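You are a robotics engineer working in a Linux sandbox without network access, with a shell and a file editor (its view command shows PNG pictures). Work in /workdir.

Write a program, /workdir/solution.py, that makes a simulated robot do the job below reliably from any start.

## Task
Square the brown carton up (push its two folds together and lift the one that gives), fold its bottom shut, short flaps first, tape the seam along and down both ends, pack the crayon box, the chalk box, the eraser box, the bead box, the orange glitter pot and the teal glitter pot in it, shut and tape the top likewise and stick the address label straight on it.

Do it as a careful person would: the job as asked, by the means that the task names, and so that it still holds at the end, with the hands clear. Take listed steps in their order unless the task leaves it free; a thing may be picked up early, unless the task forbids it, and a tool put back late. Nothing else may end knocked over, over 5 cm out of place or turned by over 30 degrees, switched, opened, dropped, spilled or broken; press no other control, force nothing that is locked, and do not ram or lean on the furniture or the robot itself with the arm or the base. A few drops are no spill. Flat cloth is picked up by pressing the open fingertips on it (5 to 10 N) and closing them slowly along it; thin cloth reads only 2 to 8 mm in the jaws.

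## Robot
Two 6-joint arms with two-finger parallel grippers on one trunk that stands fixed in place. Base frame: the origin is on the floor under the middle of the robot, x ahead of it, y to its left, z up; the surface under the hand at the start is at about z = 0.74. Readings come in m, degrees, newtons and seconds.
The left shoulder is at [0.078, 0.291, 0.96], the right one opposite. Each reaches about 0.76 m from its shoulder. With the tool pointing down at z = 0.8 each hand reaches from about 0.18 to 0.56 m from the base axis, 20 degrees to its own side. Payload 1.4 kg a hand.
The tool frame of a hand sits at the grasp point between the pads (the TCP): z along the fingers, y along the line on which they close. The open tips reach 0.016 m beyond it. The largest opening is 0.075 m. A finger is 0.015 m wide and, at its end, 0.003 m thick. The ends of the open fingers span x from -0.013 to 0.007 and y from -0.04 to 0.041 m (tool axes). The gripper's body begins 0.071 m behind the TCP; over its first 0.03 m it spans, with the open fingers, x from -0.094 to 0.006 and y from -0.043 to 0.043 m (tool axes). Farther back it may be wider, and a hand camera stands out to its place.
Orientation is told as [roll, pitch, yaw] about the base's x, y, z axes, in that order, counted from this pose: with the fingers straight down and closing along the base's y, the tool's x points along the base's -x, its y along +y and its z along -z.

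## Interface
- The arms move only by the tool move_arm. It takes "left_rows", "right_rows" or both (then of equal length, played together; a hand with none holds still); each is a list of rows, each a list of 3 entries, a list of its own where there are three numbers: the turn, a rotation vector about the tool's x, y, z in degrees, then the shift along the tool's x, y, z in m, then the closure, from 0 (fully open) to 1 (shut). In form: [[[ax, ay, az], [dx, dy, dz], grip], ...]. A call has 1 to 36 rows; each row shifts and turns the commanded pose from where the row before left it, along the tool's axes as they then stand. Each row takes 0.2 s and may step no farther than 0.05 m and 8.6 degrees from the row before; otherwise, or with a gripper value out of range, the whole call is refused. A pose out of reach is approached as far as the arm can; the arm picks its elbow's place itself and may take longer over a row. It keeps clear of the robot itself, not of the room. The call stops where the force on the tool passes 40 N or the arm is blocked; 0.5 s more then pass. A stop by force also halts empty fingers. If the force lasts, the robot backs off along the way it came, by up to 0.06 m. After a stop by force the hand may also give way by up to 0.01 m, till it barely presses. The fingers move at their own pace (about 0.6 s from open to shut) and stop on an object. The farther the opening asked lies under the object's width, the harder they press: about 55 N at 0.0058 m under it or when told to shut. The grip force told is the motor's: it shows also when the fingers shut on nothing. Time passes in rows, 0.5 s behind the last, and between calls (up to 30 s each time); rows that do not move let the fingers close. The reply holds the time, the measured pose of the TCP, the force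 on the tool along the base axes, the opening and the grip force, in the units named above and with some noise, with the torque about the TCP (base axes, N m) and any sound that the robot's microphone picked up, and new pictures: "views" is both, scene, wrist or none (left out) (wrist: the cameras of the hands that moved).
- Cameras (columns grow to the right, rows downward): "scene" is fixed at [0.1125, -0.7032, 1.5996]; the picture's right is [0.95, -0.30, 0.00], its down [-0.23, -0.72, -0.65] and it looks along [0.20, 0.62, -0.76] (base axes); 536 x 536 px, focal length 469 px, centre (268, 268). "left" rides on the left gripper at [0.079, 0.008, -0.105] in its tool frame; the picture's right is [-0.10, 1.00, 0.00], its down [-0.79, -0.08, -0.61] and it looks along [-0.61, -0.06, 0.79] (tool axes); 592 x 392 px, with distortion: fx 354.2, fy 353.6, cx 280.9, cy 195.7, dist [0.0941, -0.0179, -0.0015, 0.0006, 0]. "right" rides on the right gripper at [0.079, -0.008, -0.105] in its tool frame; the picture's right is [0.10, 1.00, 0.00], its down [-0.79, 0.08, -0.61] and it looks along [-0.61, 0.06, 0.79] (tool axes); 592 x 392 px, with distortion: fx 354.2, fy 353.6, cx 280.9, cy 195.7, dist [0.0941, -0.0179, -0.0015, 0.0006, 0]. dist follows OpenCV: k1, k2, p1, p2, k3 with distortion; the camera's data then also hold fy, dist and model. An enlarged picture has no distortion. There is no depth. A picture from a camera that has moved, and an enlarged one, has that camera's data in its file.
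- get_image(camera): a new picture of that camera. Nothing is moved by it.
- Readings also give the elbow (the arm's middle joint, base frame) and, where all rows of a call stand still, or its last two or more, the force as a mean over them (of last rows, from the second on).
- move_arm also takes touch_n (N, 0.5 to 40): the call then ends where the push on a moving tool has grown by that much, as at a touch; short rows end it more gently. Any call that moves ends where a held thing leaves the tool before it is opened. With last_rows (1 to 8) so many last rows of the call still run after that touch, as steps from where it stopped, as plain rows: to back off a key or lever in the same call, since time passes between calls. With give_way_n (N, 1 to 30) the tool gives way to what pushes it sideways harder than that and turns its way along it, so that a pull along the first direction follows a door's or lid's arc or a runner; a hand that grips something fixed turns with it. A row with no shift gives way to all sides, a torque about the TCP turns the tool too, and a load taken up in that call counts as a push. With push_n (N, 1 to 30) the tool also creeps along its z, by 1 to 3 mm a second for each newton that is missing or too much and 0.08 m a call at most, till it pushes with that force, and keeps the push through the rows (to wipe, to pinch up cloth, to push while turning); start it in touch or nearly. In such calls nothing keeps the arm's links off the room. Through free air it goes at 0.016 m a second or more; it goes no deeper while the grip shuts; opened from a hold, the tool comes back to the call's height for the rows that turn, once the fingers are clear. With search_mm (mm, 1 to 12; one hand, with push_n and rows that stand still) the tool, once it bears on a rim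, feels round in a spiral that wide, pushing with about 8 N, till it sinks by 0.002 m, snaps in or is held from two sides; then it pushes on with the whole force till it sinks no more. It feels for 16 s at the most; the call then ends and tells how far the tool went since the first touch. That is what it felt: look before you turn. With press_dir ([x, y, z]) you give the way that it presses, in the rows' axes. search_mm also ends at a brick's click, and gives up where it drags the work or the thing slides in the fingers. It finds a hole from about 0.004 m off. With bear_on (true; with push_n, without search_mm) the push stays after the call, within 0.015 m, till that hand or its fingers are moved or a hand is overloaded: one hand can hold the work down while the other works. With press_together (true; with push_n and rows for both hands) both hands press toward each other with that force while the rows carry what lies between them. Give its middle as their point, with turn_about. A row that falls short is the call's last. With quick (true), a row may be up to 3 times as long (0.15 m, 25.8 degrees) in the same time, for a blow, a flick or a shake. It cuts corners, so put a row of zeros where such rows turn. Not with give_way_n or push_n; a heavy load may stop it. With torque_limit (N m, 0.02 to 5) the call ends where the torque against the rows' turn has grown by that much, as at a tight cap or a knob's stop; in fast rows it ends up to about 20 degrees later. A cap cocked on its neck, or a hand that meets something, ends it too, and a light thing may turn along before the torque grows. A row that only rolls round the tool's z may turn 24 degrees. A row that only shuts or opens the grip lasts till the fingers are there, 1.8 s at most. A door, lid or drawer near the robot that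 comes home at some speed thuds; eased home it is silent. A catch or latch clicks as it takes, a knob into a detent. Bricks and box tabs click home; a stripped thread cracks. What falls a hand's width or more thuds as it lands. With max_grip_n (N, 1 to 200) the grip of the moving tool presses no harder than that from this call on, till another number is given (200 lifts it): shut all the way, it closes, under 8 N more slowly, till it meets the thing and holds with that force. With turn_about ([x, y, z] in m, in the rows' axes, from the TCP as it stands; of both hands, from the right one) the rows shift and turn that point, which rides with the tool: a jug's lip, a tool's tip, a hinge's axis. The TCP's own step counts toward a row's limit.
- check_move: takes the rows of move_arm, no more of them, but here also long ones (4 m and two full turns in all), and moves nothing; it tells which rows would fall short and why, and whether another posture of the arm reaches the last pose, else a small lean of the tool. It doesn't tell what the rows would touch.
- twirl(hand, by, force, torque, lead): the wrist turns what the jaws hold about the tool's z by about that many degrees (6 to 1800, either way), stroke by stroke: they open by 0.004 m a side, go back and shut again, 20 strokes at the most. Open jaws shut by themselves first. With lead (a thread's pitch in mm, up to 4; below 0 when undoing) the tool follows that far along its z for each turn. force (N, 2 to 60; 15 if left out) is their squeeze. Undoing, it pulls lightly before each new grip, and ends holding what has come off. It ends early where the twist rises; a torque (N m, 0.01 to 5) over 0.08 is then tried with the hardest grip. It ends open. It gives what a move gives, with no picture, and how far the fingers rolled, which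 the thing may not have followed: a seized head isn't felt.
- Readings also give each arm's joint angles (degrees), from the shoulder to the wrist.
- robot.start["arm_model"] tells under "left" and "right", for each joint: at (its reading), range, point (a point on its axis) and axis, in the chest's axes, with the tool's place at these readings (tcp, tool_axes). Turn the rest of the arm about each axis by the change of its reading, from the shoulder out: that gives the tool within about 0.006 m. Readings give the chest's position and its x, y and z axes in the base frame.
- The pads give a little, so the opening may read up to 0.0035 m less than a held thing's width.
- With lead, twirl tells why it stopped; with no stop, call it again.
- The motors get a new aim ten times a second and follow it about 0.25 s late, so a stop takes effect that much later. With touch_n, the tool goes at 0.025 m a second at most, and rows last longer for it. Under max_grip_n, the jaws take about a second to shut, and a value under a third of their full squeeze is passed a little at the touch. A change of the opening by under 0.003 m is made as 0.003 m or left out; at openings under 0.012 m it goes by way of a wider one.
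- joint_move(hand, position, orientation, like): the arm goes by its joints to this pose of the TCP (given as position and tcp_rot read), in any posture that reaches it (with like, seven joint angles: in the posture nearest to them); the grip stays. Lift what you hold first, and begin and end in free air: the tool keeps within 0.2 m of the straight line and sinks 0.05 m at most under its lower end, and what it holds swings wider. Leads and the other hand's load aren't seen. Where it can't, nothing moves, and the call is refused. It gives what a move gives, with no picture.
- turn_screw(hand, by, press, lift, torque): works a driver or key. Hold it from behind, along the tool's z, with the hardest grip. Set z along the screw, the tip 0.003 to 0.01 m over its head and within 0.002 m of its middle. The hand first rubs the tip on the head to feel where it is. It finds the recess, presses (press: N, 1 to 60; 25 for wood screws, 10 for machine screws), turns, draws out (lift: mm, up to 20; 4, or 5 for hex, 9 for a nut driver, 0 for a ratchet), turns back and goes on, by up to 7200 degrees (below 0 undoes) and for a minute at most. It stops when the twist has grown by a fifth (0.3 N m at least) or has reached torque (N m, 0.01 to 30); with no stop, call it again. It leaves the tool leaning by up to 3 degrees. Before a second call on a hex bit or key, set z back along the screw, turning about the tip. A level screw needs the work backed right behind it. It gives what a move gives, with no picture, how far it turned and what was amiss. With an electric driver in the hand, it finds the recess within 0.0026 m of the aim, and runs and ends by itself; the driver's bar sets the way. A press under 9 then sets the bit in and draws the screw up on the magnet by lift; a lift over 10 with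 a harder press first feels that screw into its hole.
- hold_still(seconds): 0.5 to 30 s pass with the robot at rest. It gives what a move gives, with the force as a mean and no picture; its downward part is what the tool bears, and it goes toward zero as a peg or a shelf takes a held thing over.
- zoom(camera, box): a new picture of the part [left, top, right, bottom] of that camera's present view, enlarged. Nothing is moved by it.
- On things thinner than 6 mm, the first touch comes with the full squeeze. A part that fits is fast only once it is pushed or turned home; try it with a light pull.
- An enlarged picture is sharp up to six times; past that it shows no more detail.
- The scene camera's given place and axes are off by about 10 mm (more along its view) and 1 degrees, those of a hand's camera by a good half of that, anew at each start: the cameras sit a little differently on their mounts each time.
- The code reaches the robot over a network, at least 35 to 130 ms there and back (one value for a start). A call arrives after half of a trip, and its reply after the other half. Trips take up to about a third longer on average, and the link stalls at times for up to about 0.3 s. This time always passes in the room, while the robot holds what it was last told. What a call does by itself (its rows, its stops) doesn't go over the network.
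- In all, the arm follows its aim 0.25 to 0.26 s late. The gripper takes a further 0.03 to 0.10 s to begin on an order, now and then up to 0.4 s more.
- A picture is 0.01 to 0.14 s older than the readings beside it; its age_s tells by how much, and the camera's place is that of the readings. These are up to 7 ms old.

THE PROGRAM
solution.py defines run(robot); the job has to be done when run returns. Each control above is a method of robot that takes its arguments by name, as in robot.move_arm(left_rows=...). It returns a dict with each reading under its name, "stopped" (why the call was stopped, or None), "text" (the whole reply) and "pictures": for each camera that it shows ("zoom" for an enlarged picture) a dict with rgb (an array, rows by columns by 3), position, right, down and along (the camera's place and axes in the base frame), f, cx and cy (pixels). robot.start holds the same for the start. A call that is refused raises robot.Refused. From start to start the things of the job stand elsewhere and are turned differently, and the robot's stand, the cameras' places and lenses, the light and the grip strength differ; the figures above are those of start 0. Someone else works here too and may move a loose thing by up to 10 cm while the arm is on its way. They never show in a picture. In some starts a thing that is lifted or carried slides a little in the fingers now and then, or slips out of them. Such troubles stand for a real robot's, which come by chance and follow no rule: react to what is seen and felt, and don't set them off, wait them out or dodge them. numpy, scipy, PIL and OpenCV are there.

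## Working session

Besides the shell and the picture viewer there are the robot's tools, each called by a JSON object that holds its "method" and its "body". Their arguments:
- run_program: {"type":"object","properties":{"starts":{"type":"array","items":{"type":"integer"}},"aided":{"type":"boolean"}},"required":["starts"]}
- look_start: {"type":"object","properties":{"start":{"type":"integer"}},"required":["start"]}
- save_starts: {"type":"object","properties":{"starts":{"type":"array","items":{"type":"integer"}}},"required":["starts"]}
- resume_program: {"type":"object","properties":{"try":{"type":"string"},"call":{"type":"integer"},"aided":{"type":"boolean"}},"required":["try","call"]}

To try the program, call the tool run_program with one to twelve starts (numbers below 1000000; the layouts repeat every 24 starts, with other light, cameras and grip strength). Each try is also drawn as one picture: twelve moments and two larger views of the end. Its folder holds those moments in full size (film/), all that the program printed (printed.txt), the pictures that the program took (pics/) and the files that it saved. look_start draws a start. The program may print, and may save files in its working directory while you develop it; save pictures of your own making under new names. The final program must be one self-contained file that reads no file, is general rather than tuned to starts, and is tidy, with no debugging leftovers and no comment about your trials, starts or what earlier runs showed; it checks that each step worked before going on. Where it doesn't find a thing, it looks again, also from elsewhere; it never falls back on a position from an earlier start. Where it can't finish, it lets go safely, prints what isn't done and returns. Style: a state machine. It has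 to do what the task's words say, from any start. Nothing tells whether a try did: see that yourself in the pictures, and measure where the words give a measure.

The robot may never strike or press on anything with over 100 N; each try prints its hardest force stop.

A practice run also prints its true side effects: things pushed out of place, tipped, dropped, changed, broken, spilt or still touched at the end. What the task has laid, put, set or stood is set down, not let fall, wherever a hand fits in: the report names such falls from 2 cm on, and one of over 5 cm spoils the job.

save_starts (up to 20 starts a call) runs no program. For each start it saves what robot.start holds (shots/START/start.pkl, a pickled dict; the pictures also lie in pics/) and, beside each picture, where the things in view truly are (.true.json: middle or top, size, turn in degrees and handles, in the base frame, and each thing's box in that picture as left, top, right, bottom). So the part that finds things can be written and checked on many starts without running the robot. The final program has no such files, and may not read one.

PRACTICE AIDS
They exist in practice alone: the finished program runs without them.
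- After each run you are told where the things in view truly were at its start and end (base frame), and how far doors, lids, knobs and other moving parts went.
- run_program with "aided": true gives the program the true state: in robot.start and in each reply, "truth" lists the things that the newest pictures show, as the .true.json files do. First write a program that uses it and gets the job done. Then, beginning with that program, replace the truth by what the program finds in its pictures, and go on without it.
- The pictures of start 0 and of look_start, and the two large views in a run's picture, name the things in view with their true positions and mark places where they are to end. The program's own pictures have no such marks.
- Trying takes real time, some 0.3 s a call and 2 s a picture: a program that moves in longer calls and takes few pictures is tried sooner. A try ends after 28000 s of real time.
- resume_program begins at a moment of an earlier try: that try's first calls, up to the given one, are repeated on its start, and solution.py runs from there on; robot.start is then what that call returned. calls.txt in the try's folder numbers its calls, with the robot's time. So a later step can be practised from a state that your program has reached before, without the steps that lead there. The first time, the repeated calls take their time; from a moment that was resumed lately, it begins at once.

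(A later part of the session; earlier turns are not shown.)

```bash
cd /workdir && cat src/f_carton.py src/g1_square.py
```

```text
# ---------------------------------------------------------------- the opened carton

LONG, SHORT, FLAP, SKIN = .2135, .1535, .075, .0018
NEAR, FAR, RIGHT, LEFT = range(4)
HINGE_HEIGHT = (.0425, .0425, .0465, .0465)
HALF_WIDTH = (SHORT / 2, SHORT / 2, LONG / 2, LONG / 2)
SLIT = .0035


class Carton(namedtuple("Carton", "pose corner upper lower")):
    """The carton about its middle: x along the long walls, z toward the flaps being worked on.

    `corner` is the angle between its walls. `upper` and `lower` hold the angles of the flaps at the
    two ends (0 open, 90 shut), named as they stand for taping: the short ones NEAR and FAR, then
    the long ones RIGHT and LEFT."""

    def hinge(self, side, end=1):
        """A flap's hinge: x points into the carton, z along the open flap."""
        across = SHORT / 2 * vec(cos(self.corner), sin(self.corner), 0)
        place, yaw = [(-LONG / 2 * X, self.corner - 90), (LONG / 2 * X, self.corner + 90),
                      (-across, 90), (across, -90)][side]
        turn = rot(Z, yaw) if end > 0 else rot(Z, yaw) @ rot(X, 180)
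        return self.pose @ Pose(place + end * HINGE_HEIGHT[side] * Z, turn)

    def flap_frame(self, side, end=1, angle=None):
        angle = (self.upper if end > 0 else self.lower)[side] if angle is None else angle
        return self.hinge(side, end) @ Pose(np.zeros(3), rot(Y, angle))

    def flap(self, side, end=1, angle=None):
        half = HALF_WIDTH[side] - SLIT
        return block(self.flap_frame(side, end, angle), (-SKIN, -half, 0), (SKIN, half, FLAP))

    def flaps_up(self, but):
        """The upper flaps that still stand, but for one."""
        return [self.flap(side) for side in range(4) if side != but and self.upper[side] < 80]

    def wall(self, side):
        half = HALF_WIDTH[side]
        return block(self.hinge(side), (-SKIN, -half, -2 * HINGE_HEIGHT[side]), (SKIN, half, 0))

    @property
    def walls(self):
        return [self.wall(side) for side in range(4)]

    @property
    def panels(self):
        return self.walls + [self.flap(side, end) for end in (1, -1) for side in range(4)]

    @property
    def hull(self):
        """The smallest box along its own axes that holds it."""
        points = self.pose.local(np.vstack([corners_of(panel) for panel in self.panels]))
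        return block(self.pose, points.min(0), points.max(0))

    def on_flap(self, side, angle, radius=.055, along=0.0):
        """Where a fingertip is when it bears on the outside of an upper flap."""
        return self.flap_frame(side, 1, angle) @ vec(-.004, along, radius)

    def folded(self, sides, angle):
        return self._replace(upper=tuple(angle if side in sides else was for side, was in enumerate(self.upper)))


OPEN, SHUT = (0.0,) * 4, (90.0,) * 4


def standing(x, y, yaw, corner=90.0, upper=OPEN, lower=OPEN):
    """The carton standing on its lower flaps, open or shut."""
    height = HINGE_HEIGHT[LEFT] + (FLAP if lower == OPEN else SKIN)
    return Carton(level(x, y, TABLE + height, yaw), corner, upper, lower)


# ---------------------------------------------------------------- sliding, squaring and standing up

FLAT = block(BASE, (-.18, -.1215, 0), (.18, .1215, .013))
FLAT_PRESSES = [(vec(*a, .012), vec(*b, .012)) for a, b in (
    ((-.15, 0), (.15, 0)), ((-.08, 0), (.15, 0)), ((-.15, .09), (.15, -.09)), ((-.15, -.09), (.15, .09)), ((-.15, .09), (.15, .09)),
    ((-.15, -.09), (.15, -.09)), ((-.08, .09), (.08, -.09)), ((-.08, -.09), (.08, .09)), ((.07, -.09), (.07, .09)))]
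CARTON_CLAMPS = [(vec(-LONG / 2 - .003, 0, -.015), vec(LONG / 2 + .003, 0, -.015))] + [
    (vec(x, SHORT / 2 + .003, -.015), vec(x, -SHORT / 2 - .003, -.015)) for x in (-.05, -.02, 0, .02, .05)]


def sliding_way(start, goal, shape, card):
    """Frames from one place to another, bent away from the card. `shape` is the thing's block in its frame."""
    way = [start]
    steps = int(max(norm(goal.p - start.p) / .02, abs(wrap(goal.yaw - start.yaw)) / 8)) + 1
    for step in range(steps):
        way.append(start.toward(goal, (step + 1) / steps))
        while gap(moved(shape, way[-1]), [card]) < .012:
            way[-1] = way[-1].shifted(-.003 * X)
    return way


def slide(body, way, shape, pairs):
    """Slide a thing through frames with a fingertip of each hand, at the best of these pairs of points, as far as the
    arms allow. The flat carton is pressed from above. The opened one is pressed from two sides, and best behind its
    middle, or else its front edge digs in. Returns the frame that it has come to."""
    touched = [[TABLE_TOP, moved(shape, frame)] for frame in way]
    plans = []
    for pair in pairs + [pair[::-1] for pair in pairs]:
        spots = np.array([frame @ np.array(pair) for frame in way])
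        apart = (spots[:, 0] - spots[:, 1])[:, 1] > -.03
        ahead = 0 if shape is FLAT else dot(spots[0].mean(0) - way[0].p, unit(way[-1].p - way[0].p))
        if apart[:2].all():
            rooms = [body.rooms(hand, spots[:, k], body.surroundings, touched) for k, hand in enumerate(HANDS)]
            least = np.minimum.accumulate(np.where(apart, np.min([room.max(1) for room in rooms], 0), -9))
            count = int((least > 6).sum())
            liking = .01 * least[count - 1] + .3 * min(spots[:max(count, 1), :, 0].min(), .34) - 5 * max(ahead, -.02)
            plans.append((count + liking, count, spots, rooms))
    for _, count, spots, rooms in sorted(plans, key=lambda plan: -plan[0]):
        if count < 2:
            break
        pushes = np.tile(-Z, (count, 2, 1)) if shape is FLAT else unit(spots[:count, ::-1] - spots[:count])
        poses = [[tip_at(*both) for both in zip(spots[:, k], smoothest(rooms[k][:count], -25 * pushes[:, k] @ ATTITUDES[:, :, 2].T))]
                 for k in range(2)]
        gaps = [body.clearance("left", body.left.angles(left)[None], [], body.right.angles(right), 0)[0]
                for left, right in zip(*poses)]
        count = int((np.minimum.accumulate(gaps) > .003).sum())
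        if count < 2:
            continue
        log("  slide", count, "of", len(way), ints(1000 * way[0].local(spots[0]).ravel()), ints(1000 * np.array(gaps)))
        first, last = ([poses[k][n].shifted(-.018 * pushes[n, k]) for k in range(2)] for n in (0, count - 1))
        for hand, pose in zip(HANDS, first):
            body.approach(hand, pose.shifted(.015 * Z), 1, 0)
        body.move(*([first[k], poses[k][0]] for k in range(2)), speed=.04)
        if shape is FLAT:
            body.drag(poses[0][:count], poses[1][:count], 4)
        else:
            body.clamp(poses[0][:count], poses[1][:count], 9)
        body.move(*([(pose, FREE), pose.shifted(.02 * Z)] for pose in last), speed=.06)
        return way[count - 1]
    raise Trouble("the carton cannot be slid")


class Squaring:
    """The left fingertip backs the fold that stays; the right one pushes the other fold, lifts it and leads
    it over the top, well beyond square, because the board springs back.

    The layers part only if both folds are pushed just between them. So each hand slides in on the table,
    leaning so far, and with its jaws so wide, that the leading edge of a fingertip is at that height."""

    OPENING = ((28, 7), (36, 6), (46, 5), (60, 4), (75, 3), (90, 3), (105, 3), (115, 3), (126, 3))
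    PITCHES = (-20, -10, 0, 10, 20, 30)

    def __init__(self, body, flat):
        self.body, self.flat, self.pitch, self.room = body, flat, {}, 99.0
        for hand, keys in (("left", lambda: [self.above("left"), *map(self.backing, (15, 75, 105, 126)), *self.retreat("left")]),
                           ("right", lambda: [self.above("right"), self.finger("right", .2, .003, 30),
                                              *map(self.leading, (25, 60, 90, 126)), *self.retreat("right")])):
            ways = []
            for self.pitch[hand] in self.PITCHES:
                ways.append(keys())
            rooms = body.easiest(hand, ways, [body.things["card"], body.things["feeder"]], width=0)
            best = np.argmin(crowding(rooms[:, None], 14) + np.abs(self.PITCHES))
            self.pitch[hand], self.room = self.PITCHES[best], min(self.room, rooms[best])

    def finger(self, hand, x, z, lean):
        R, pitch = rot(Z, 90) @ rot(X, lean) @ DOWN, self.pitch[hand]
        return self.flat @ tip_at(vec(x, 0, z) - .007 * abs(sin(pitch)) * R[:, 2], R @ rot(Y, pitch))

    def above(self, hand, height=.05):
        return self.finger(hand, -.197, height, -35) if hand == "left" else self.finger(hand, .198, height, 30)

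    @staticmethod
    def fold(corner):
        """Where the fold that stays is: once its wall is steep it is pushed along, to keep the other in reach."""
        return np.interp(corner, (70, 115), (-.18, -.125))

    def backing(self, corner):
        """The left hand leans so far that the wall has room to hang over it."""
        x, z, lean = (np.interp(corner, (15, 60, 90, 105, 126), column) for column in (
            (.004, .004, .004, .007, .011), (.003, .003, .012, .012, .01), (35, 40, 44, 49, 60)))
        return self.finger("left", self.fold(corner) - x, z, -lean)

    def leading(self, corner):
        return self.finger("right", self.fold(corner) + LONG + SHORT * cos(corner) + .002 * sin(corner),
                           .002 + SHORT * sin(corner), np.interp(corner, (30, 60, 90, 135), (18, 25, 40, 35)))

    def retreat(self, hand):
        if hand == "left":
            return [self.finger("left", self.fold(126) - x, z, lean) for x, z, lean in ((.03, .03, -52), (.06, .08, -38))]
        return [self.leading(126).shifted(self.flat.R @ vec(x, 0, z)) for x, z in ((.01, .03), (.06, .075), (.16, .09))]

    def lying(self, corner, fold=-.125):
        middle = vec(fold + LONG / 2 + SHORT / 2 * cos(corner), 0, SKIN + SHORT / 2 * sin(corner))
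        return Carton(self.flat @ Pose(middle, rot(X, 90)), corner, OPEN, OPEN)

    def reach(self, width):
        self.body.travel("left", self.above("left"), 1)
        self.body.travel("right", self.above("right"), closure(width))

    def pop(self, force):
        """Push the folds together and lift one; tell whether it gave, and else lay it down again."""
        body, along = self.body, self.flat.R[:, 0]
        left, right = (lambda *key, hand=hand: self.finger(hand, *key) for hand in HANDS)
        body.move(self.above("left", .015), self.above("right", .017))
        body.settle("left", "right")
        body.move([(self.above("left", .001), -2 * Z), left(-.184, .001, -35), *[force * along - Z] * 2],
                  [(self.above("right", .0035), -2 * Z), (right(.188, .004, 30), -along - Z), *[-force * along - Z] * 2], speed=.03)
        flat_span = norm(body.left.tip - body.right.tip); arms("pressed %.1f" % (1000 * flat_span))
        for x, z, lean in ((.186, .03, 20), (.184, .041, 18), (.181, .052, 18), (.178, .063, 18)):
            body.move(right=(right(x, z, lean), -force * along), speed=.035); arms("lifted %.1f" % (1000 * norm(body.left.tip - body.right.tip)))
            if norm(body.left.tip - body.right.tip) < flat_span - .003:
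                return True
        body.move([3 * along, (self.above("left", .015), FREE)],
                  [(right(.188, .008, 30), -3 * along), (self.above("right", .017), FREE)], speed=.05)
        return False

    def open(self):
        body, along = self.body, self.flat.R[:, 0]
        body.move([(self.backing(corner), force * along) for corner, force in self.OPENING],
                  [(self.leading(corner), 1, -force * along - 3 * Z * (corner > 70)) for corner, force in self.OPENING],
                  speed=.07); dbg("at 126")
        body.move(FREE, [(pose, FREE) for pose in self.retreat("right")], speed=.1)
        body.move(left=self.retreat("left"), speed=.1)


def toppled(tube):
    """The open tube when it has fallen on one of its long walls."""
    half = SHORT / 2 * sin(tube.corner) + SKIN
    height = tube.pose.p[2] - TABLE
    return [Carton(tube.pose @ Pose(vec(0, side * (half + height), half - height), rot(X, 90)), corner, OPEN, OPEN)
            for side, corner in ((1, 180 - tube.corner), (-1, tube.corner))]


class StandingUp:
    """A hand pinches the open flap that lies on top, lifts the carton by it and stands it on its other end.

    The hand has to come from above. So its lower finger first tips the carton up until the flap is in line with
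    the jaws (parts -1 to 0 of the way); only then do they shut."""

    DEPTH = .048
    PARTS = (.1, .2, .3, .4, .5, .6, .7, .8, .9, 1)

    def __init__(self, body, hand, side, lying, upright):
        self.body, self.hand, self.arm = body, hand, body.arms[hand]
        self.start, self.end = lying.hinge(side), upright.hinge(side)
        self.turn = wrap(heading(self.end.R[:, 1]) - heading(self.start.R[:, 1]))
        self.corners = self.start.local(corners_of(lying.hull))
        self.pivot = vec(self.corners[:, 0].max(), 0, self.corners[:, 2].min())
        options = [(slope, lean, flip, skew, along) for slope in (15, 25, 35, 45) for lean in (-10, 0, 8, 15) for flip in (1, -1)
                   for skew in range(-60, 61, 15) for along in self.start.local(lying.pose.p)[1] + vec(-.02, .02)]
        rooms = np.minimum(
            body.easiest(hand, [[self.before(option), self.pose(-1, option)] for option in options], lying.flaps_up(side), width=WIDEST),
            body.easiest(hand, [[*(self.pose(part, option) for part in (0, .35, .6, .9, 1)), self.after(option)] for option in options],
                         body.surroundings, width=.02))
        best = np.argmin(crowding(rooms[:, None], 12) + [1.5 * slope + .1 * (lean - 3) ** 2 + .3 * abs(skew) for slope, lean, _, skew, _ in options])
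        self.option, self.room = options[best], rooms[best]

    def opening(self, part, option):
        return 0 if part > 0 else min(self.DEPTH * np.tan(np.radians(8 - part * (option[0] - 8))) + .02 - .015 * part, WIDEST)

    def pose(self, part, option):
        slope, lean, flip, skew, along = option
        tipped = slope - 8
        pitch = np.interp(part, [-1, 0, .7, 1], [0, tipped, 85, 90])
        R = rot(Z, self.turn * np.interp(part, [.25, .9], [0, 1])) @ self.start.R @ rot(Y, -pitch)
        p = self.start @ (self.pivot - rot(Y, -min(pitch, tipped)) @ self.pivot)
        p += np.interp(part, [.1, .9], [0, 1]) * (self.end.p - p)
        p[2] = TABLE - (self.corners @ R[2]).min() + np.interp(part, [0, .1, .7, .9, 1], [0, .025, .033, .017, 0])
        bend = np.interp(part, [0, .1, 1], [0, 8, lean])
        edge = Pose(p, R @ rot(Y, -bend)) @ Pose(FLAP * Z, rot(Y, -np.interp(part, [-1, 0, .1], [slope, 8, 0])))
        above = max(self.opening(part, option) / 2 - SKIN, 0)
        return edge @ tip_at(vec(-above, along, -self.DEPTH), axes(sin(skew) * Y - cos(skew) * Z, y=flip * X))

    def before(self, option):
        return self.pose(-1, option).shifted(.055 * self.start.R[:, 2] + (.0005 * option[0] - .02) * Z)

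    def after(self, option):
        return self.pose(1, option).shifted(.055 * Z)

    def move(self, way, **more):
        self.body.move(**{self.hand: way}, **more)

    def stand(self):
        log("  stand", self.option, round(self.room))
        way = [(self.pose(part, self.option), closure(self.opening(part, self.option))) for part in (-1, -.75, -.5, -.25, 0)]
        self.body.approach(self.hand, self.before(self.option), way[0][1], 0)
        self.move([way[0][0].shifted(-.003 * Z), *way, 1, 1, 1], speed=.06); dbg("pinched")
        if not .001 < self.arm.width < .008:
            raise Trouble("the flap is not between the jaws")
        self.move([self.pose(part, self.option) for part in self.PARTS], speed=.1, spin=30); dbg("stood")
        self.body.settle(self.hand, tries=1)
        self.move([closure(.04)] * 3)
        self.move(self.after(self.option), speed=.08)
```

```bash
cd /workdir && cat src/g2_flaps.py src/g4_turn.py
```

```text
# ---------------------------------------------------------------- folding flaps
#
# The empty carton is so light that a push from the side tips or drags it. So a flap is either pinched
# and turned, or pressed from above with the slanted edge of the shut fingers (the claw).

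Key = namedtuple("Key", "angle lean width radius centred", defaults=(False,))
TOE, BALL, ARCH, HEEL = vec((-.0105, 0, .016), (-.025, 0, -.012), (-.064, 0, -.043), (-.091, 0, -.052))
SPAN = .07, -62, 1
STANCES = [(y / 1000, skew, swing) for y in range(-20, 21, 5) for skew in range(0, 25, 3) for swing in range(-15, 11, 5)]


def astride(carton, side, hold, key):
    """The tool pose whose outer fingertip lies on a flap at the key's angle, or whose jaws are centred on it.

    A hold is the place along the hinge, the hand's skew along the hinge and which way round it is."""
    along, skew, flip = hold
    R = carton.flap_frame(side, 1, key.lean).R
    point = carton.flap_frame(side, 1, key.angle) @ vec(-SKIN, along, key.radius)
    return tip_at(point + R[:, 0] * (SKIN if key.centred else max(key.width / 2, SKIN)),
                  R @ axes(vec(0, sin(skew), -cos(skew)), y=flip * X))


def holds(low, high):
    return [(along / 100, skew, flip) for along in range(low, high + 1) for skew in range(-64, 65, 4) for flip in (1, -1)]


def clear_of(angle, width=.045):
    return Key(angle, angle, width, .09, True)


def pinch_keys(start, *angles, radius=.045):
    return [clear_of(start), Key(start, start, .045, radius, True)] + [Key(a, a, 0, radius) for a in angles]


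def best_hold(body, hand, side, keys, cartons, options, partners=(None,)):
    """The hold with the most room for all keys, and its poses. The last carton and partner go on to the end."""
    cartons, partners = (list(given) + [given[-1]] * len(keys) for given in (cartons, partners))
    rooms = np.transpose([body.ease(hand, stack([astride(carton, side, hold, key) for hold in options]),
                                    [TABLE_TOP] + carton.flaps_up(side), width=key.width, partner=partner)
                          for key, carton, partner in zip(keys, cartons, partners)])
    best = np.argmin(crowding(rooms) + [.2 * abs(skew) + 200 * abs(along) for along, skew, _ in options])
    log("  hold", hand, "NFRL"[side], options[best], ints(rooms[best]))
    return options[best], [astride(carton, side, options[best], key) for key, carton in zip(keys, cartons)]


def claw(carton, side, stance, angle, radius, part, tilt):
    """The tool pose that lays a part of the claw on a short flap, the toe toward the near end."""
    y, skew, swing = stance
    point = carton.flap_frame(side, 1, angle) @ vec(-SKIN, 0, radius) + y * carton.pose.R[:, 1]
    skew = skew + 170 * max(point[2] - carton.hinge(side).p[2], 0) + .25 * (40 - tilt)
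    R = carton.pose.R @ rot(Z, swing) @ rot(X, skew) @ pointing(180, tilt, 180)
    return Pose(point - R @ part, R)


def far_keys(start, *ends):
    return ([(start, FLAP + .02, ARCH, 40)] + [(a, FLAP, ARCH, 40) for a in np.linspace(start, max(68, start + 6), 4)]
            + [(angle, radius, HEEL, 40) for angle, radius in ends])


def near_keys(start):
    return ([(start, FLAP + .02, BALL, 30)] + [(a, FLAP, BALL, 30) for a in np.linspace(start, max(45, start + 6), 4)]
            + [(max(62, start + 12), .05, TOE, 30), (74, .052, TOE, 27), (83, .052, TOE, 24)])


def best_stance(body, carton, side, keys, obstacles, liking=lambda stance: 0):
    ways = [[claw(carton, side, stance, *key) for key in keys] for stance in STANCES]
    rooms = body.ease("right", stack([pose for way in ways for pose in way]), obstacles, width=0).reshape(len(ways), -1)
    best = np.argmin(crowding(rooms) + [liking(o) + .5 * o[1] + .3 * abs(o[2]) for o in STANCES])
    log("  stance", "NF"[side], STANCES[best], ints(rooms[best]))
    return STANCES[best], ways[best]


def press_flap(body, carton, side, keys, way):
    """Lead the claw from above a short flap down onto it, mostly downward so that the table holds the carton."""
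    def force(angle, radius, part, _):
        lean = np.interp(angle, (60, 92), (13, 5)) if part is TOE else np.clip(90 - angle, 0, 15)
        size = (.003 * angle + .06) / radius if part is TOE else min(3 / sin(max(angle, 0) + lean), 7)
        return size * (sin(lean) * carton.hinge(side).R[:, 0] - cos(lean) * Z)

    body.right.presses_at = (BALL + 2 * TOE) / 3 if side == NEAR else ARCH
    body.approach("right", way[0], 1, 0)
    body.move(right=way[1], speed=.06)
    body.bear("right", [(pose, force(*key)) for pose, key in zip(way[2:], keys[2:])], vec(.15, .15, 1))


def lean_far_flap(body, carton, shapes=()):
    """Pinch the far flap and lean it in.

    With shapes, the left hand pinches the left flap, and both hands first lead the tube through these."""
    count, cartons = len(shapes), [carton, carton, *shapes]
    keys = pinch_keys(carton.upper[FAR], *[0] * count, 25, 55) + [Key(28, 28, .045, .045, True), clear_of(28)]
    _, right = best_hold(body, "right", FAR, keys, cartons, holds(-4, 4))
    body.approach("right", right[0], closure(.045), 0)
    body.move(right=[right[1], 1, 1, 1, 1], speed=.08)
    if shapes:
        partners = body.right.angles(stack([right[1], *right[1:]]))
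        keys = pinch_keys(carton.upper[LEFT], *[0] * (count + 3), radius=.057) + [clear_of(0)]
        _, left = best_hold(body, "left", LEFT, keys, cartons, holds(-9, -5), partners)
        body.approach("left", left[0], closure(.045), 0)
        body.move(left=[left[1], 1, 1, 1, 1], speed=.08); dbg("both")
        body.move(left[2:2 + count], right[2:2 + count], speed=.06, spin=20); dbg("squared")
    body.move(right=[(right[-4], -1.5 * Z), right[-3], (right[-2], FREE)] + [closure(.045)] * 3 + [right[-1]], speed=.08, spin=30)
    if shapes:
        body.move(left=[closure(.045)] * 3 + [left[-1]], speed=.08)


def truing_shapes(carton, goal):
    """The tube on its way to the goal: sheared beyond square, the more the more it has sprung back, and then square."""
    beyond = np.clip(90 + 2.2 * (90 - carton.corner), 60, 126)
    opening = [goal._replace(pose=carton.pose.toward(goal.pose, part), corner=carton.corner + part * (90 - carton.corner))
               for part in (1 / 3, 2 / 3)]
    return opening + [goal._replace(pose=goal.pose.turned(rot(Z, .7 * (90 - corner)), goal.pose.p), corner=corner)
                      for corner in (90, (90 + beyond) / 2, beyond, (90 + beyond) / 2, 90)]


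def crease_far_flap(body, carton):
    """Bend the far flap so far in that it stays between the long ones and keeps the tube square."""
    keys = far_keys(carton.upper[FAR], (90, .05), (108, .05))
    stance, way = best_stance(body, carton, FAR, keys, carton.flaps_up(FAR))
    press_flap(body, carton, FAR, keys, way)
    body.move(right=[(claw(carton, FAR, stance, 75, .05, HEEL, 40), FREE), way[2], way[0]], speed=.1)


def spanning(carton, start):
    """Poses and forces of open jaws that press the right flap down from this angle and end on both long flaps."""
    keys = (start - 10, .06, 0), (start + 8, .06, 2), (start / 2 + 45, .058, 4), (78, .054, 4), (90, .05, 4)
    return [(astride(carton, RIGHT, SPAN, Key(angle, 0, .07, radius)), force * carton.flap_frame(RIGHT, 1, angle).R[:, 0])
            for angle, radius, force in keys]


def hold_shut(body, eyes, carton):
    """Press the right flap down and hold both long flaps with the left hand's open jaws."""
    for _ in range(3):
        body.approach("left", spanning(carton, 30)[0][0].shifted(.025 * Z), closure(.07), 0)
        carton = eyes.glance(carton, "left", bend=(0, 0, 10, 0))
        if carton.upper[RIGHT] < 15:
            break
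        way = spanning(carton, np.clip(carton.upper[RIGHT], 20, 45))
        body.move(left=[*way, -14 * Z], speed=.06); dbg("both")
        if norm(body.left.lag) < .02 and body.left.lag[2] < .012:
            body.things["carton"] = carton._replace(upper=SHUT)
            return body.things["carton"]
        body.move(left=[(pose, FREE) for pose, _ in way[::-2]] + [way[0][0].shifted(.025 * Z)], speed=.1)
    raise Trouble("the last flap does not go down")


class Folding:
    """The plan for shutting the upper flaps, and its steps."""

    def __init__(self, body, eyes, carton):
        self.body, self.eyes, self.carton = body, eyes, carton
        shorts_down, one_down = self.shut(NEAR, FAR), self.shut(NEAR, FAR, LEFT)
        longs = [carton.flap(LEFT), carton.flap(RIGHT)]
        self.foot_keys = far_keys(min(carton.upper[FAR], 56), (90, .046), (96, .045), (97, .052))
        stance, self.foot = best_stance(body, carton, FAR, self.foot_keys, longs, lambda o: 4000 * o[0] - 2 * o[2])
        self.lift = [claw(carton, FAR, stance, *key, 40)
                     for key in ((80, .05, HEEL), (45, FLAP, ARCH), (25, FLAP + .035, ARCH))]
        self.toe_keys = near_keys(min(carton.upper[NEAR], 50))
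        _, self.toe = best_stance(body, carton, NEAR, self.toe_keys, longs, lambda o: 4000 * o[0])
        q = body.right.angles(stack([self.toe[-1], self.foot[-1], self.lift[-1]]))

        start, pinned = min(carton.upper[LEFT], 52), 75 if carton.lower == OPEN else 69
        keys = pinch_keys(start, *np.maximum((15, 33, 52, pinned), start)) + [clear_of(pinned, .02)]
        hold, self.turn = best_hold(body, "left", LEFT, keys, [shorts_down], holds(-9, -7), q[[0, 1, 1, 1, 2]])
        self.fork = [astride(carton, LEFT, (along,) + hold[1:], Key(0, 0, .035, radius, True))
                     for along, radius in ((-.078, .05), (-.07, .012), (-.068, -.006))]

        start = min(carton.upper[RIGHT], 45)
        keys = pinch_keys(start, *np.maximum((20, 45, 68), start)) + [Key(38, 38, .03, .045, True), clear_of(38)]
        _, self.lean = best_hold(body, "left", RIGHT, keys, [one_down], [(.08, skew, 1) for skew in (-64, -60, -56)])
        span = [pose for pose, _ in spanning(carton, 30)]
        partners = body.left.angles(stack([*self.turn[5:], *self.lean[::2], span[0].shifted(.025 * Z), span[0], span[-1]]))
        pin = [carton.on_flap(LEFT, angle, radius, .06) for angle, radius in ((pinned, .048), (90, .044))]
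        R = body.attitude("right", [pin[0] + .03 * Z, *pin], [carton.flap(RIGHT, 1, angle) for angle in (0, 20, 45)],
                          [[carton.flap(LEFT, 1, angle)] for angle in (pinned - 9, pinned - 5, 90)], partners, upright=600)
        self.pin, self.pinned = [tip_at(point, R) for point in pin], pinned

    def shut(self, *sides):
        return self.carton.folded(sides, 90)

    def follow(self, guess, **doubt):
        """See where the carton has slid to, and take the plan along."""
        pose = self.eyes.glance(guess, "left", **doubt).pose
        shift, self.carton = pose @ self.carton.pose.inverse(), self.carton._replace(pose=pose)
        for poses in (self.foot, self.lift, self.turn, self.fork, self.lean, self.pin):
            poses[:] = [shift @ pose for pose in poses]

    def short_flaps(self):
        """The right claw folds the near flap, a left finger takes it over, and the claw then stands on both."""
        body = self.body
        press_flap(body, self.carton, NEAR, self.toe_keys, self.toe); dbg("near")
        body.things["carton"] = self.shut(NEAR)
        body.approach("left", self.turn[0], closure(.035), 0)
        self.follow(self.shut(NEAR), bend=(10, 0, 0, 4))
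        body.move([self.fork[0], (self.fork[1], -1 * Z), (self.fork[2], -5 * Z)], speed=.06); dbg("fork")
        body.move(right=[(self.toe[-2].shifted(.012 * Z), FREE), self.toe[3]], speed=.1); dbg("off")
        press_flap(body, self.carton, FAR, self.foot_keys[:-1], self.foot[:-1]); dbg("toe")
        body.right.presses_at = (TOE + HEEL) / 2
        body.move((self.turn[1], FREE), (self.foot[-1], -5 * Z), speed=.08); dbg("foot")
        if body.right.lag[2] > .014:
            raise Trouble("the short flaps do not go down")
        self.follow(self.shut(NEAR, FAR), bend=(0, 0, 0, 4))

    def left_flap(self):
        """The left hand turns the left flap over the short ones, and a right fingertip pins it."""
        body, footed = self.body, self.body.right.force.any()
        if not footed:
            body.approach("left", self.turn[0], closure(.035), 0)
        body.move(left=[self.turn[1], 1, 1, 1, 1, self.turn[2], (self.turn[3], -4 * Z)], speed=.05, spin=25)
        if not body.left.pinching:
            raise Trouble("the left flap is not between the jaws")
        if footed:
            body.move(right=[(pose, FREE) for pose in self.lift], speed=.08, spin=25)
        body.bear("left", [(pose, -6 * Z) for pose in self.turn[4:6]], vec(.5, .5, 1)); dbg("68")
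        if norm(body.left.lag) > .018 or not body.left.pinching:
            raise Trouble("the left flap does not turn")
        self.follow(self.shut(NEAR, FAR).folded([LEFT], self.pinned), bend=(0, 0, 0, 4))
        body.right.presses_at = TIP
        body.approach("right", self.pin[0].shifted(.03 * Z), 1, 0); arms("above")
        body.move(right=(self.pin[0], -6 * Z), speed=.06); dbg("on")
        body.move(left=[(closure(.02), FREE)] * 2 + [self.turn[6], drawn_back(self.turn[6], .02)], speed=.08); dbg("out")
        body.move(right=(self.pin[1], -6 * Z), speed=.04); arms("flat")
        body.move(right=-13 * Z); dbg("pinned")
        body.things["carton"] = self.shut(NEAR, FAR, LEFT)
        if abs(body.right.lag[2]) > .012:
            raise Trouble("the left flap does not go down")

    def right_flap(self):
        """The left hand leans the right flap in, presses it down and holds both long flaps with its open jaws."""
        body, lean = self.body, self.lean
        body.approach("left", lean[0].shifted(.015 * Z), closure(.045), 0)
        self.follow(self.shut(NEAR, FAR, LEFT), bend=(0, 0, 5, 0))
        if norm(body.right.tip - self.pin[1] @ TIP) > .028:
            raise Trouble("the left flap has slipped from under the finger")
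        body.move(left=[*lean[:2], 1, 1, 1, 1, *lean[2:6], *[closure(.045)] * 3, lean[6]], speed=.08, spin=30); dbg("leaned")
        body.things["carton"] = self.shut(NEAR, FAR, LEFT).folded([RIGHT], 32)
        carton = hold_shut(body, self.eyes, body.things["carton"])
        body.move(right=[FREE, body.right.aimed.shifted(.04 * Z)], speed=.1)
        return carton


# ---------------------------------------------------------------- tipping the carton over

AXLE = vec(-.06, 0, -.008)


def postures(carton):
    """The carton with its bottom taped: on its open flaps, on its end and on its bottom."""
    x, y, yaw = *carton.pose.p[:2], heading(carton.pose.R[:, 1]) - 90
    on_end = level(x, y, TABLE + LONG / 2 + SKIN, yaw) @ Pose(np.zeros(3), rot(Y, -90))
    return standing(x, y, yaw, upper=SHUT), Carton(on_end, 90.0, OPEN, SHUT), standing(x, y, yaw, lower=SHUT)


def tip_over(body, carton):
    """Two fingertips on the long walls make an axle. Lifted by it the carton swings onto its end."""
    ground = level(*carton.pose.p[:2], TABLE, carton.pose.yaw)
    inward, start = ground.R[:, 1], ground.local(carton.pose @ AXLE)
    top = vec(-.015, 0, np.linalg.norm(carton.pose.local(corners_of(carton.hull))[:, ::2] - AXLE[::2], axis=1).max() + .035)
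    end = vec(0, 0, LONG / 2 - AXLE[0] + .002)
    axles = ground @ np.vstack([np.linspace(start, top, 9), np.linspace(top, end, 6)])
    sweep = block(ground, (-.3, -SHORT / 2 - SKIN, 0), (.2, SHORT / 2 + SKIN, .3))
    ways, keys = {}, [0, 8, 9, 14]
    for hand in HANDS:
        points = axles + SIDE[hand] * (SHORT / 2 + SKIN + .001) * inward
        rooms = body.rooms(hand, points[keys], [TABLE_TOP] + body.surroundings, [[sweep]] * len(keys))
        turning = Slerp(keys, Rotation.from_matrix(smoothest(rooms - 6)))
        ways[hand] = [tip_at(point, turning(k).as_matrix()) for k, point in enumerate(points)]
        body.approach(hand, ways[hand][0].shifted(.022 * SIDE[hand] * inward), 1, 0)
    body.move(ways["left"][0], ways["right"][0], speed=.04)
    body.clamp(ways["left"], ways["right"], 12)
    body.move(*([FREE, body.arms[hand].aimed.shifted(.025 * SIDE[hand] * inward)] for hand in HANDS), speed=.06)
```

```bash
cd /workdir && cat src/g7_see.py
```

```text
# ---------------------------------------------------------------- finding things
#
# A thing is found by painting its outline over a picture and moving it until it covers its own colours.

def tint(own, otherwise=0.3, background=is_table):
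    """Evidence for a thing in each pixel: 1 for its own colour, -1 for the background's."""
    return lambda rgb: np.where(own(rgb), 1, np.where(background(rgb), -1, otherwise)).astype(np.float32)


def hued(hues, saturations, values=(45, 999)):
    return lambda rgb: coloured(rgb, hues, saturations, values)


def is_bright_green(rgb):
    return coloured(rgb, (105, 160), (.28, 1)) & (rgb[..., 1] - (rgb[..., 0] + rgb[..., 2]) / 2 > 41)


def is_orange(rgb):
    return coloured(rgb, (14, 35), (.57, 1), (150, 999)) | coloured(rgb, (14, 27), (.46, 1), (170, 999))


def is_yellow(rgb):
    return coloured(rgb, (41, 70), (.38, 1), (45, 999)) | coloured(rgb, (45, 62), (.3, 1), (160, 999))


def is_white(rgb):
    return coloured(rgb, (0, 360), (0, .2), (135, 999)) & ~is_table(rgb)


def drum(x, y, radius, low, high):
    return np.array([vec(x + radius * cos(a), y + radius * sin(a), z) for a in range(0, 360, 20) for z in (low, high)])


def brick(low, high, frame=BASE):
    return corners_of(block(frame, low, high))


# A look has layers, each a tint and the convex parts that have it, and the ways that the thing may be turned.
Look = namedtuple("Look", "layers yaws")
COLOURS = {"crayon box": is_yellow, "chalk box": is_bright_green,
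           "eraser box": hued((250, 285), (.2, 1)), "bead box": hued((318, 352), (.14, .6)),
           "orange glitter pot": is_orange, "teal glitter pot": hued((174, 196), (.38, 1))}
CARD_FACE = Pose(np.zeros(3), rot(Y, 25))
LOOKS = {name: Look([(tint(COLOURS[name]), [drum(0, 0, good.size[0] / 2, 0, good.size[2]) if is_round(good) else rim(good)])],
                    [0] if is_round(good) else range(0, 180, 10)) for name, good in GOODS.items()}
LOOKS["gun"] = Look([(tint(hued((348, 372), (.42, 1)), -.6),
                      [drum(.032, .009, .034, .052, .056), brick((-.153, -.028, .013), (-.028, -.006, .045))])], range(0, 360, 8))
LOOKS["feeder"] = Look([(tint(hued((190, 260), (.08, .6), (10, 130)), 0), [brick((-.031, -.058, 0), (.083, .058, .072))]),
                        (tint(is_white, -.6), [brick((*-LABEL / 2, .075), (*LABEL / 2, .075))])], range(0, 360, 10))
LOOKS["card"] = Look([(tint(is_white, .5), [brick((0, -.21, 0), (.003, .21, .297), CARD_FACE)])], range(-40, 41, 10))
BOARD = tint(hued((14, 50), (.24, .9), (25, 999)), -.1, lambda rgb: is_table(rgb) | is_white(rgb))

Fit = namedtuple("Fit", "found own contrast seen")
UNSEEN = Fit(None, 0.0, 0.0, 0.0)


def merit(fit):
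    return fit.own * fit.contrast


class View:
    """A picture redrawn round a point, as evidence for the layers of a look."""

    SIZE = 200

    def __init__(self, camera, middle, radius, tints):
        away = middle - camera.pose.p
        self.pose = Pose(camera.pose.p, axes(away, x=camera.pose.R[:, 0]))
        self.f = self.SIZE / 2 * np.sqrt(max(dot(away, away) / radius ** 2 - 1, .7))
        across = (np.arange(self.SIZE) - (self.SIZE - 1) / 2) / self.f
        spots = self.pose @ np.stack(np.broadcast_arrays(across, across[:, None], 1.0), -1)
        self.rgb, self.seen = camera.colours(spots)
        self.evidence = [test(self.rgb) * self.seen for test in tints]

    def project(self, points):
        local = self.pose.local(points)
        return local[..., :2] * (self.f / np.maximum(local[..., 2:], .02)) + (self.SIZE - 1) / 2

    def masks(self, layers):
        picture = np.zeros((self.SIZE, self.SIZE), np.uint8)
        for number, parts in enumerate(layers, 1):
            for part in parts:
                cv2.fillConvexPoly(picture, cv2.convexHull((16 * self.project(part) + .5).astype(np.int32)), number, shift=4)
        return [(picture == number + 1).view(np.uint8) for number in range(len(layers))]

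    def score(self, layers):
        return sum(cv2.mean(evidence, mask)[0] * cv2.countNonZero(mask)
                   for evidence, mask in zip(self.evidence, self.masks(layers)))

    def evidence_round(self, layers):
        """For the last layer: the evidence within its outline and round it, and how much of it is seen."""
        mask = self.masks(layers)[-1]
        ring = cv2.dilate(mask, np.ones((17, 17), np.uint8)) > cv2.dilate(mask, np.ones((5, 5), np.uint8))
        within = self.evidence[-1][(mask > 0) & self.seen]
        return within, self.evidence[-1][ring & self.seen], len(within) / max(mask.sum(), 1)


def judged(views, found, layers):
    within, ring, seen = zip(*(view.evidence_round(layers) for view in views))
    within, ring = np.concatenate(within), np.concatenate(ring)
    if min(len(within), len(ring)) < 20:
        return UNSEEN
    return Fit(found, (within == 1).mean(), within.mean() - ring.mean(), sum(seen))


def search(score, spread, rounds=20):
    """The numbers with the highest score, sought at random in a cloud that narrows round the best ones."""
    random, size = np.random.default_rng(0), 12 + 4 * len(spread)
    weights = np.log(size // 4 + .5) - np.log(np.arange(1, size // 4 + 1))
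    weights /= weights.sum()
    best, cloud = np.zeros(len(spread)), np.diag(np.square(spread) + 1e-14)
    for _ in range(rounds):
        steps = random.normal(size=(size, len(spread))) @ np.linalg.cholesky(cloud).T
        good = steps[np.argsort([-score(best + step) for step in steps])[:len(weights)]]
        best, cloud = best + weights @ good, .5 * cloud + .5 * good.T @ (good * weights[:, None])
    return best


def layers_at(look, place):
    return [[place @ part for part in parts] for _, parts in look.layers]


def views_of(cameras, points, margin, tints):
    middle = (points.min(0) + points.max(0)) / 2
    return [View(camera, middle, np.linalg.norm(points - middle, axis=1).max() + margin, tints) for camera in cameras]


def locate(cameras, look, place, spread=.01, turns=(0,)):
    """Where a thing lies that is near a place, turned from it by about one of these angles."""
    anchor = place @ look.layers[0][1][0].mean(0)
    starts = [place.turned(rot(Z, turn), anchor) for turn in turns]
    points = np.vstack([part for start in starts for parts in layers_at(look, start) for part in parts])
    views = views_of(cameras, points, .01 + 2 * spread, [test for test, _ in look.layers])

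    def score(place):
        return sum(view.score(layers_at(look, place)) for view in views)

    def varied(x):
        return start.turned(rot(Z, x[2]), anchor).shifted(vec(x[0], x[1], 0))

    start = max(starts, key=score)
    found = varied(search(lambda x: score(varied(x)), (spread, spread, 8.0 * (len(look.yaws) > 1))))
    return judged(views, found, layers_at(look, found))


def spot(camera, look):
    """The likeliest place of a thing anywhere in a picture."""
    test, (part, *_) = look.layers[0]
    anchor, step = part.mean(0), .002
    size = np.sqrt(part[:, :2].var(0).mean())
    points = grid((.1, -.75), (1.05, .75), step, TABLE + (part[:, 2].max() + anchor[2]) / 2)
    colours, seen = camera.colours(points)
    own = cv2.resize(((test(colours) == 1) & seen).astype(np.float32), None, fx=.5, fy=.5, interpolation=cv2.INTER_AREA)
    points = points[:2 * own.shape[0]:2, :2 * own.shape[1]:2]
    density = cv2.GaussianBlur(own, (0, 0), .35 * size / step) - cv2.GaussianBlur(own, (0, 0), size / step)
    fits = []
    for _ in range(3):
        at = points[np.unravel_index(density.argmax(), density.shape)]
        density[np.linalg.norm(points - at, axis=-1) < 2 * size] = 0
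        fit = locate([camera], look, level(*(at - anchor)[:2], TABLE, 0), size / 3, look.yaws)
        fits.append(fit if fit is UNSEEN else locate([camera], look, fit.found, size / 6, (0, 90)[:1 + (len(look.yaws) == 18)]))
    return max(fits, key=lambda fit: merit(fit) * min(fit.seen / .4, 1))


def table_top(camera):
    """The corners of what a picture shows of the table. Each edge is where most rows of its green end."""
    points = grid((.1, -.9), (1.3, .9), .005, TABLE)
    colours, seen = camera.colours(points)
    green = is_table(colours) & seen
    shade = np.log((colours + 5) / np.median(colours[green], 0))
    pieces, _ = ndimage.label(ndimage.binary_opening(green & (np.ptp(shade, axis=-1) < .16), iterations=3))
    sizes = np.bincount(pieces.ravel())
    green = (pieces > 0) & (sizes[pieces] > sizes[1:].max() / 5)
    x, y = (np.where(green, points[..., k], np.nan) for k in range(2))
    x, y = x[:, green.any(0)], y[green.any(1)]
    (near, far), (right, left) = ((np.percentile(np.nanmin(side, k), 25), np.percentile(np.nanmax(side, k), 75))
                                  for k, side in enumerate((x, y)))
    return vec((near, right), (far, right), (far, left), (near, left))


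def grounded(carton):
    return carton._replace(pose=carton.pose.shifted((TABLE - panel_corners(carton)[..., 2].min()) * Z))


def panel_corners(carton):
    return np.array([corners_of(panel) for panel in carton.panels])


def open_edges(carton, eye):
    """Points on the edges of the upper flaps and on the corners of the walls, their directions,
    which of them lie on a cut edge that shows the board's flutes, and which are in sight."""
    panels = carton.panels
    frames, halves = stack([panel.pose for panel in panels]), np.array([panel.half for panel in panels])
    along = np.linspace(-.85, .85, 6)
    spots = vec(*[(0, t, 1) for t in np.linspace(-.9, .9, 20)], *[(0, s, t) for s in (1, -1) for t in along])
    points = frames.p[:8, None] + np.einsum("nij,nkj->nki", frames.R[:8], spots * halves[:8, None])
    directions = np.where(spots[:, 2:] == 1, frames.R[:8, None, :, 1], frames.R[:8, None, :, 2])
    points, directions = points.reshape(-1, 3), directions.reshape(-1, 3)
    start, end = (np.einsum("nji,nkj->nki", frames.R, p - frames.p[:, None]) for p in (points, eye[None]))
    part = start[..., :1] / (start[..., :1] - end[..., :1] + 1e-9)
    crossed = (np.abs(start + part * (end - start))[..., 1:] < halves[:, None, 1:]).all(-1)
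    cut = np.outer(np.arange(8) > 3, spots[:, 2] == 1).ravel()
    return points, directions, cut, ~(crossed & (np.abs(start[..., 0]) > .005) & (part[..., 0] > 0)).any(0)


def locate_carton(cameras, carton, spread=.012, turn=6.0, shear=0.0, bend=(6.0,) * 4):
    """The carton as it stands or lies, from a guess and how far its place, corner and upper flaps may be off."""
    views = views_of(cameras, panel_corners(carton).reshape(-1, 3), .015 + 2 * spread, [BOARD])
    slopes = [np.dstack(np.gradient(cv2.GaussianBlur(np.log(view.rgb.sum(-1) + 30), (0, 0), .9))[::-1]) * view.seen[..., None]
              for view in views]
    spreads = vec(spread, spread, turn, shear, *bend)

    def varied(x):
        pose = carton.pose.turned(rot(Z, x[2]), carton.pose.p).shifted(vec(x[0], x[1], 0))
        corner = np.clip(carton.corner + np.clip(x[3], -55, 55), 2, 178)
        return grounded(Carton(pose, corner, tuple(np.clip(carton.upper + x[4:], -40, 100).round(2)), carton.lower))

    def score(x, sharp=0.0):
        guess = varied(x)
        total = sum(view.score([panel_corners(guess)]) for view in views) - 12 * np.sum(np.log1p((x / (spreads + 1e-6)) ** 2 / 2))
        for view, slope in zip(views, slopes) if sharp else ():
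            points, directions, cut, shown = open_edges(guess, view.pose.p)
            pixels = view.project(points)
            along = unit(view.project(points + .01 * directions) - pixels)
            there = cv2.remap(slope, pixels[None].astype(np.float32), None, cv2.INTER_LINEAR)[0]
            step, flutes = np.abs(dot(there, along[:, ::-1] * vec(-1, 1))), np.abs(dot(there, along)) * cut
            total += sharp * (np.minimum(step / .06, 1) + 1.5 * np.minimum(flutes / .04, 1)) @ shown
        return total

    x = search(score, spreads, 16)
    for _ in range(3):
        before = x
        for side in np.argsort(bend)[::-1][:np.count_nonzero(bend)]:
            changes = [change for change in np.arange(-25, 101, 2.5) - carton.upper[side] if abs(change) <= 4 * bend[side]]
            x = max((x + (change - x[4 + side]) * np.eye(8)[4 + side] for change in changes), key=lambda x: score(x, 6))
        settled = np.abs(x - before).max() < 12
        fine = np.minimum(spreads, vec(.002, .002, 1, 1.5, 3, 3, 3, 3) * (1 if settled else 4))
        x = x + search(lambda step: score(x + step, 6), fine, 12)
        if settled:
            break
    rivals = [varied(x)] + [varied(x)._replace(upper=SHUT)] * (min(bend) > 20)
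    return max((judged(views, rival, [panel_corners(rival)]) for rival in rivals), key=merit)


def across_the_seam(camera, carton, points):
    """Colours at points of the carton's seam (middle row) and on bare board to both sides, and which are seen."""
    return camera.colours(carton.pose @ (points + vec(-.052, 0, .052)[:, None, None] * Y))


def tape_on_lid(camera, carton):
    """The part of the seam that shows tape, which from above is less blue than the board."""
    points = vec(*[(x, y, HINGE_HEIGHT[LEFT] + SKIN) for x in np.linspace(-.095, .095, 20) for y in (-.006, .006)])
    colours, seen = across_the_seam(camera, carton, points)
    blue = colours[..., 2] / (colours[..., 0] + 1)
    beside = np.where(seen, blue, 9)[::2].min(0)
    seen = seen[1] & (beside < 9)
    return (blue[1] < beside - .09)[seen].mean() if seen.mean() > .3 else np.nan


def tape_on_end(camera, carton, end):
    """The same for an end wall, where the tape has another hue than the board, or gleams."""
    points = vec(*[(end * END, y, HINGE_HEIGHT[LEFT] - z) for y in np.linspace(-.012, .012, 5) for z in (.012, .017, .022)])
    colours, seen = across_the_seam(camera, carton, points)
    shades, seen = np.log(colours + 5), seen.all(0)
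    red, green, blue = (shades[1] - shades[::2].mean(0)).T
    unlike = np.abs(green - red) / .05 + np.abs(blue - red) / .2 + red.clip(0) / .15
    return (unlike > 1.5)[seen].mean() if seen.mean() > .3 else np.nan


def is_sure(fit, seen=.5):
    return fit.own > .15 and fit.contrast > .8 and fit.seen > seen


def outline_of(name, place):
    """The block that the arms keep away from."""
    if name in GOODS:
        return solid(GOODS[name], place)
    return {"gun": block(place, (-.155, -.065, 0), (.155, .065, .06)), "feeder": feeder_under(place.shifted(.075 * Z)),
            "card": block(place @ CARD_FACE, (0, -.21, 0), (.15, .21, .3))}[name]


class Eyes:
    """Knows where the things lie, and looks for them again when asked."""

    LOOKOUTS = (("left", .45, .35), ("right", .45, -.35), ("left", .6, .15), ("right", .6, -.1), ("left", .35, .1))

    def __init__(self, body):
        self.body, self.places, self.table = body, {}, None

    def on_table(self, points):
        """How far points lie within the table's edges."""
        return inside(self.table, points)

    def note(self, name, place):
        self.places[name], self.body.things[name] = place, outline_of(name, place)
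        return place

    def beside_carton(self, name, camera):
        """The picture, with what the carton may hide of one of the goods marked as unseen."""
        carton = self.body.things.get("carton")
        if name in GOODS and isinstance(carton, Carton):
            camera = camera.placed(camera.pose)
            camera.clear = camera.clear.copy()
            points = panel_corners(carton).reshape(-1, 3)
            if camera.pose.local(points)[:, 2].min() > .03:
                cv2.fillConvexPoly(camera.clear, cv2.convexHull(camera.project(points).astype(np.int32)), 0)
        return camera

    def overviews(self):
        """Pictures of the table: from the scene camera, and then from hands that are free to look round."""
        body = self.body
        body.park(*body.idle)
        camera = body.overview()
        if self.table is None:
            self.table = table_top(camera)
        yield camera.confine(self.table)
        for hand, x, y in self.LOOKOUTS:
            if hand in body.idle:
                camera = body.view(hand, vec(x, y, TABLE), .4)
                body.park(hand)
                yield camera.confine(self.table)

    def seek(self, *names):
        """Look for things all over the table; give the names of those that were not found."""
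        missing = list(names)
        for camera in self.overviews():
            for name in list(missing):
                fit = spot(self.beside_carton(name, camera), LOOKS[name]); seen(name, fit, [camera])
                if is_sure(fit, .4):
                    self.note(name, fit.found)
                    missing.remove(name)
            if not missing:
                break
        return missing

    def find(self, name):
        if self.seek(name):
            raise Trouble(f"the {name} is not to be seen")
        return self.places[name]

    def confirm(self, name, hand):
        """Whether a hand's camera, or else the scene camera, shows the thing about where it was; notes just where."""
        was, cameras = self.places[name], [self.body.picture(hand)]
        if name in GOODS:
            cameras.append(self.beside_carton(name, self.body.look(was.p, .12)))
        fit = locate(cameras, LOOKS[name], was, .006); seen(name, fit, cameras)
        if is_sure(fit, .2):
            return near(self.note(name, fit.found), was, .012, 8)
        self.find(name)
        return False

    def gone(self, name, hand):
        """Whether bare table shows where one of the goods has just been seen."""
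        layers = layers_at(LOOKS[name], self.places[name])
        cameras = [self.body.picture(hand), self.beside_carton(name, self.body.look(self.places[name].p, .12))]
        views = views_of(cameras, layers[0][0], .01, [LOOKS[name].layers[0][0]])
        within = np.concatenate([view.evidence_round(layers)[0] for view in views]); log("   gone?", len(within), np.round((within == -1).sum() / max(len(within), 1), 2))
        return (within == -1).sum() > .35 * len(within) + 50

    def flat(self, guess=None):
        """The frame of the flat carton: near a guess, or anywhere on the table."""
        body = self.body
        flat = guess and flat_from_edges([body.look(guess.p, .28)], guess)
        for camera in () if flat else self.overviews():
            flat = spot_flat(camera)
            close = flat and (body.look(flat.p, .28) if near(camera.pose, body.scene.pose, .1, 10) else camera)
            flat = flat and facing_of_flat(close, flat)
            flat = flat and (flat_from_edges([close], flat) or flat)
            if flat:
                break
        if not flat:
            raise Trouble("the flat carton is not to be seen")
        body.things["carton"] = moved(FLAT, flat); seen("flat", flat, [])
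        return flat

    def glance(self, guess, hand, **doubt):
        """The carton as the scene camera and a hand's camera show it just now; the guess if they do not."""
        cameras = [self.body.picture(hand), self.body.look(guess.pose.p + .03 * Z, .26)]
        fit = locate_carton(cameras, guess, spread=.011, turn=4, **doubt); seen("carton", fit, cameras, guess, doubt)
        self.body.things["carton"] = fit.found if fit.own > .7 and fit.contrast > 1.2 else guess
        return self.body.things["carton"]

    def carton(self, guesses, views=1, **doubt):
        """The carton as it is now, from the best of these guesses and at least so many views; None if it is like none."""
        body, guess = self.body, guesses[0]
        points = panel_corners(guess).reshape(-1, 3)
        body.things["carton"] = guess
        body.unblock(points)
        cameras = [body.look(points.mean(0), .26)]
        for hand in [None] + body.idle[::-1]:
            if hand:
                cameras.append(body.view(hand, guess.pose.p, .38, guess.pose.R @ vec(-SIDE[hand], 0, 1)))
                body.park(hand)
            if len(cameras) < min(views, 1 + len(body.idle)):
                continue
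            fit = max((locate_carton(cameras, other, **doubt) for other in guesses), key=merit); seen("carton", fit, cameras, guess, doubt)
            if fit.own > .75 and fit.contrast > 1.35 and fit.seen > .55:
                body.things["carton"] = fit.found
                return fit.found
        return None

    def tape_missing(self, carton):
        """Whether the seam or an end wall is seen to lack tape."""
        body = self.body
        parts = [tape_on_lid(body.look(carton.pose.p + .04 * Z, .15), carton)]
        for hand, end in zip(HANDS, (-1, 1)):
            camera = body.view(hand, carton.pose @ vec(end * END, 0, .025), .24, carton.pose.R @ vec(end, 0, .5)); keep(camera, "tape_" + hand); dump(camera, "tape_" + hand, carton=carton)
            parts.append(tape_on_end(camera, carton, end))
            body.park(hand)
        log("  tape seen", np.round(parts, 2))
        return (np.array(parts) < (.92, .4, .4)).any()

    def in_carton(self, name, carton):
        """Whether the left hand's camera, from over the carton, shows one of the goods in it."""
        good, camera = GOODS[name], self.body.picture("left"); keep(camera, "in_" + name)
        colours, seen = camera.colours(carton.pose @ grid((-.1, -.07), (.1, .07), .003, FLOOR + good.goes_to[2] + good.size[2])); log("   in carton", (COLOURS[name](colours) & seen).sum(), seen.mean().round(2))
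        return (COLOURS[name](colours) & seen).sum() > 8

    def label(self, place, slope=0.0):
        """The label near its place on the lid, sloping down to it by this much; None if it is not there."""
        sheet = brick((-LABEL[0], -LABEL[1] / 2, 0), (0, LABEL[1] / 2, 0), Pose(LABEL[0] / 2 * X, rot(Y, slope)))
        cameras = [self.body.look(place.p, .15)]
        fit = locate(cameras, Look([(tint(is_white, -.6), [sheet])], (0, 180)), place, .012); seen("label", fit, cameras, place)
        return fit.found if fit.own > .5 and fit.seen > .3 else None

    def posture(self, guess):
        """The carton as it stands while it is being turned over. Its outline is the same either way up."""
        body = self.body
        body.park(*HANDS)
        cameras = [body.look(guess.pose.p, .32)]
        for hand in HANDS:
            cameras.append(body.view(hand, guess.pose.p, .42, vec(-.5, SIDE[hand], .8)))
            body.park(hand)
        for spread, turn in ((.02, 8), (.06, 25)):
            fits = [locate_carton(cameras, carton, spread, turn, bend=(0,) * 4) for carton in postures(guess)[:2]]; [seen("carton", fit, cameras, guess, {}) for fit in fits]
            fit = max(fits, key=merit)
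            if fit.own > .85 and fit.contrast > 1.4 and abs(merit(fits[0]) - merit(fits[1])) > .15:
                upright = fit is fits[0] and not tape_on_lid(cameras[0], fit.found) > .5; log("  tape on lid", tape_on_lid(cameras[0], fit.found))
                body.things["carton"] = postures(fit.found)[2] if upright else fit.found
                return body.things["carton"]
        raise Trouble("the carton is not as expected")
```

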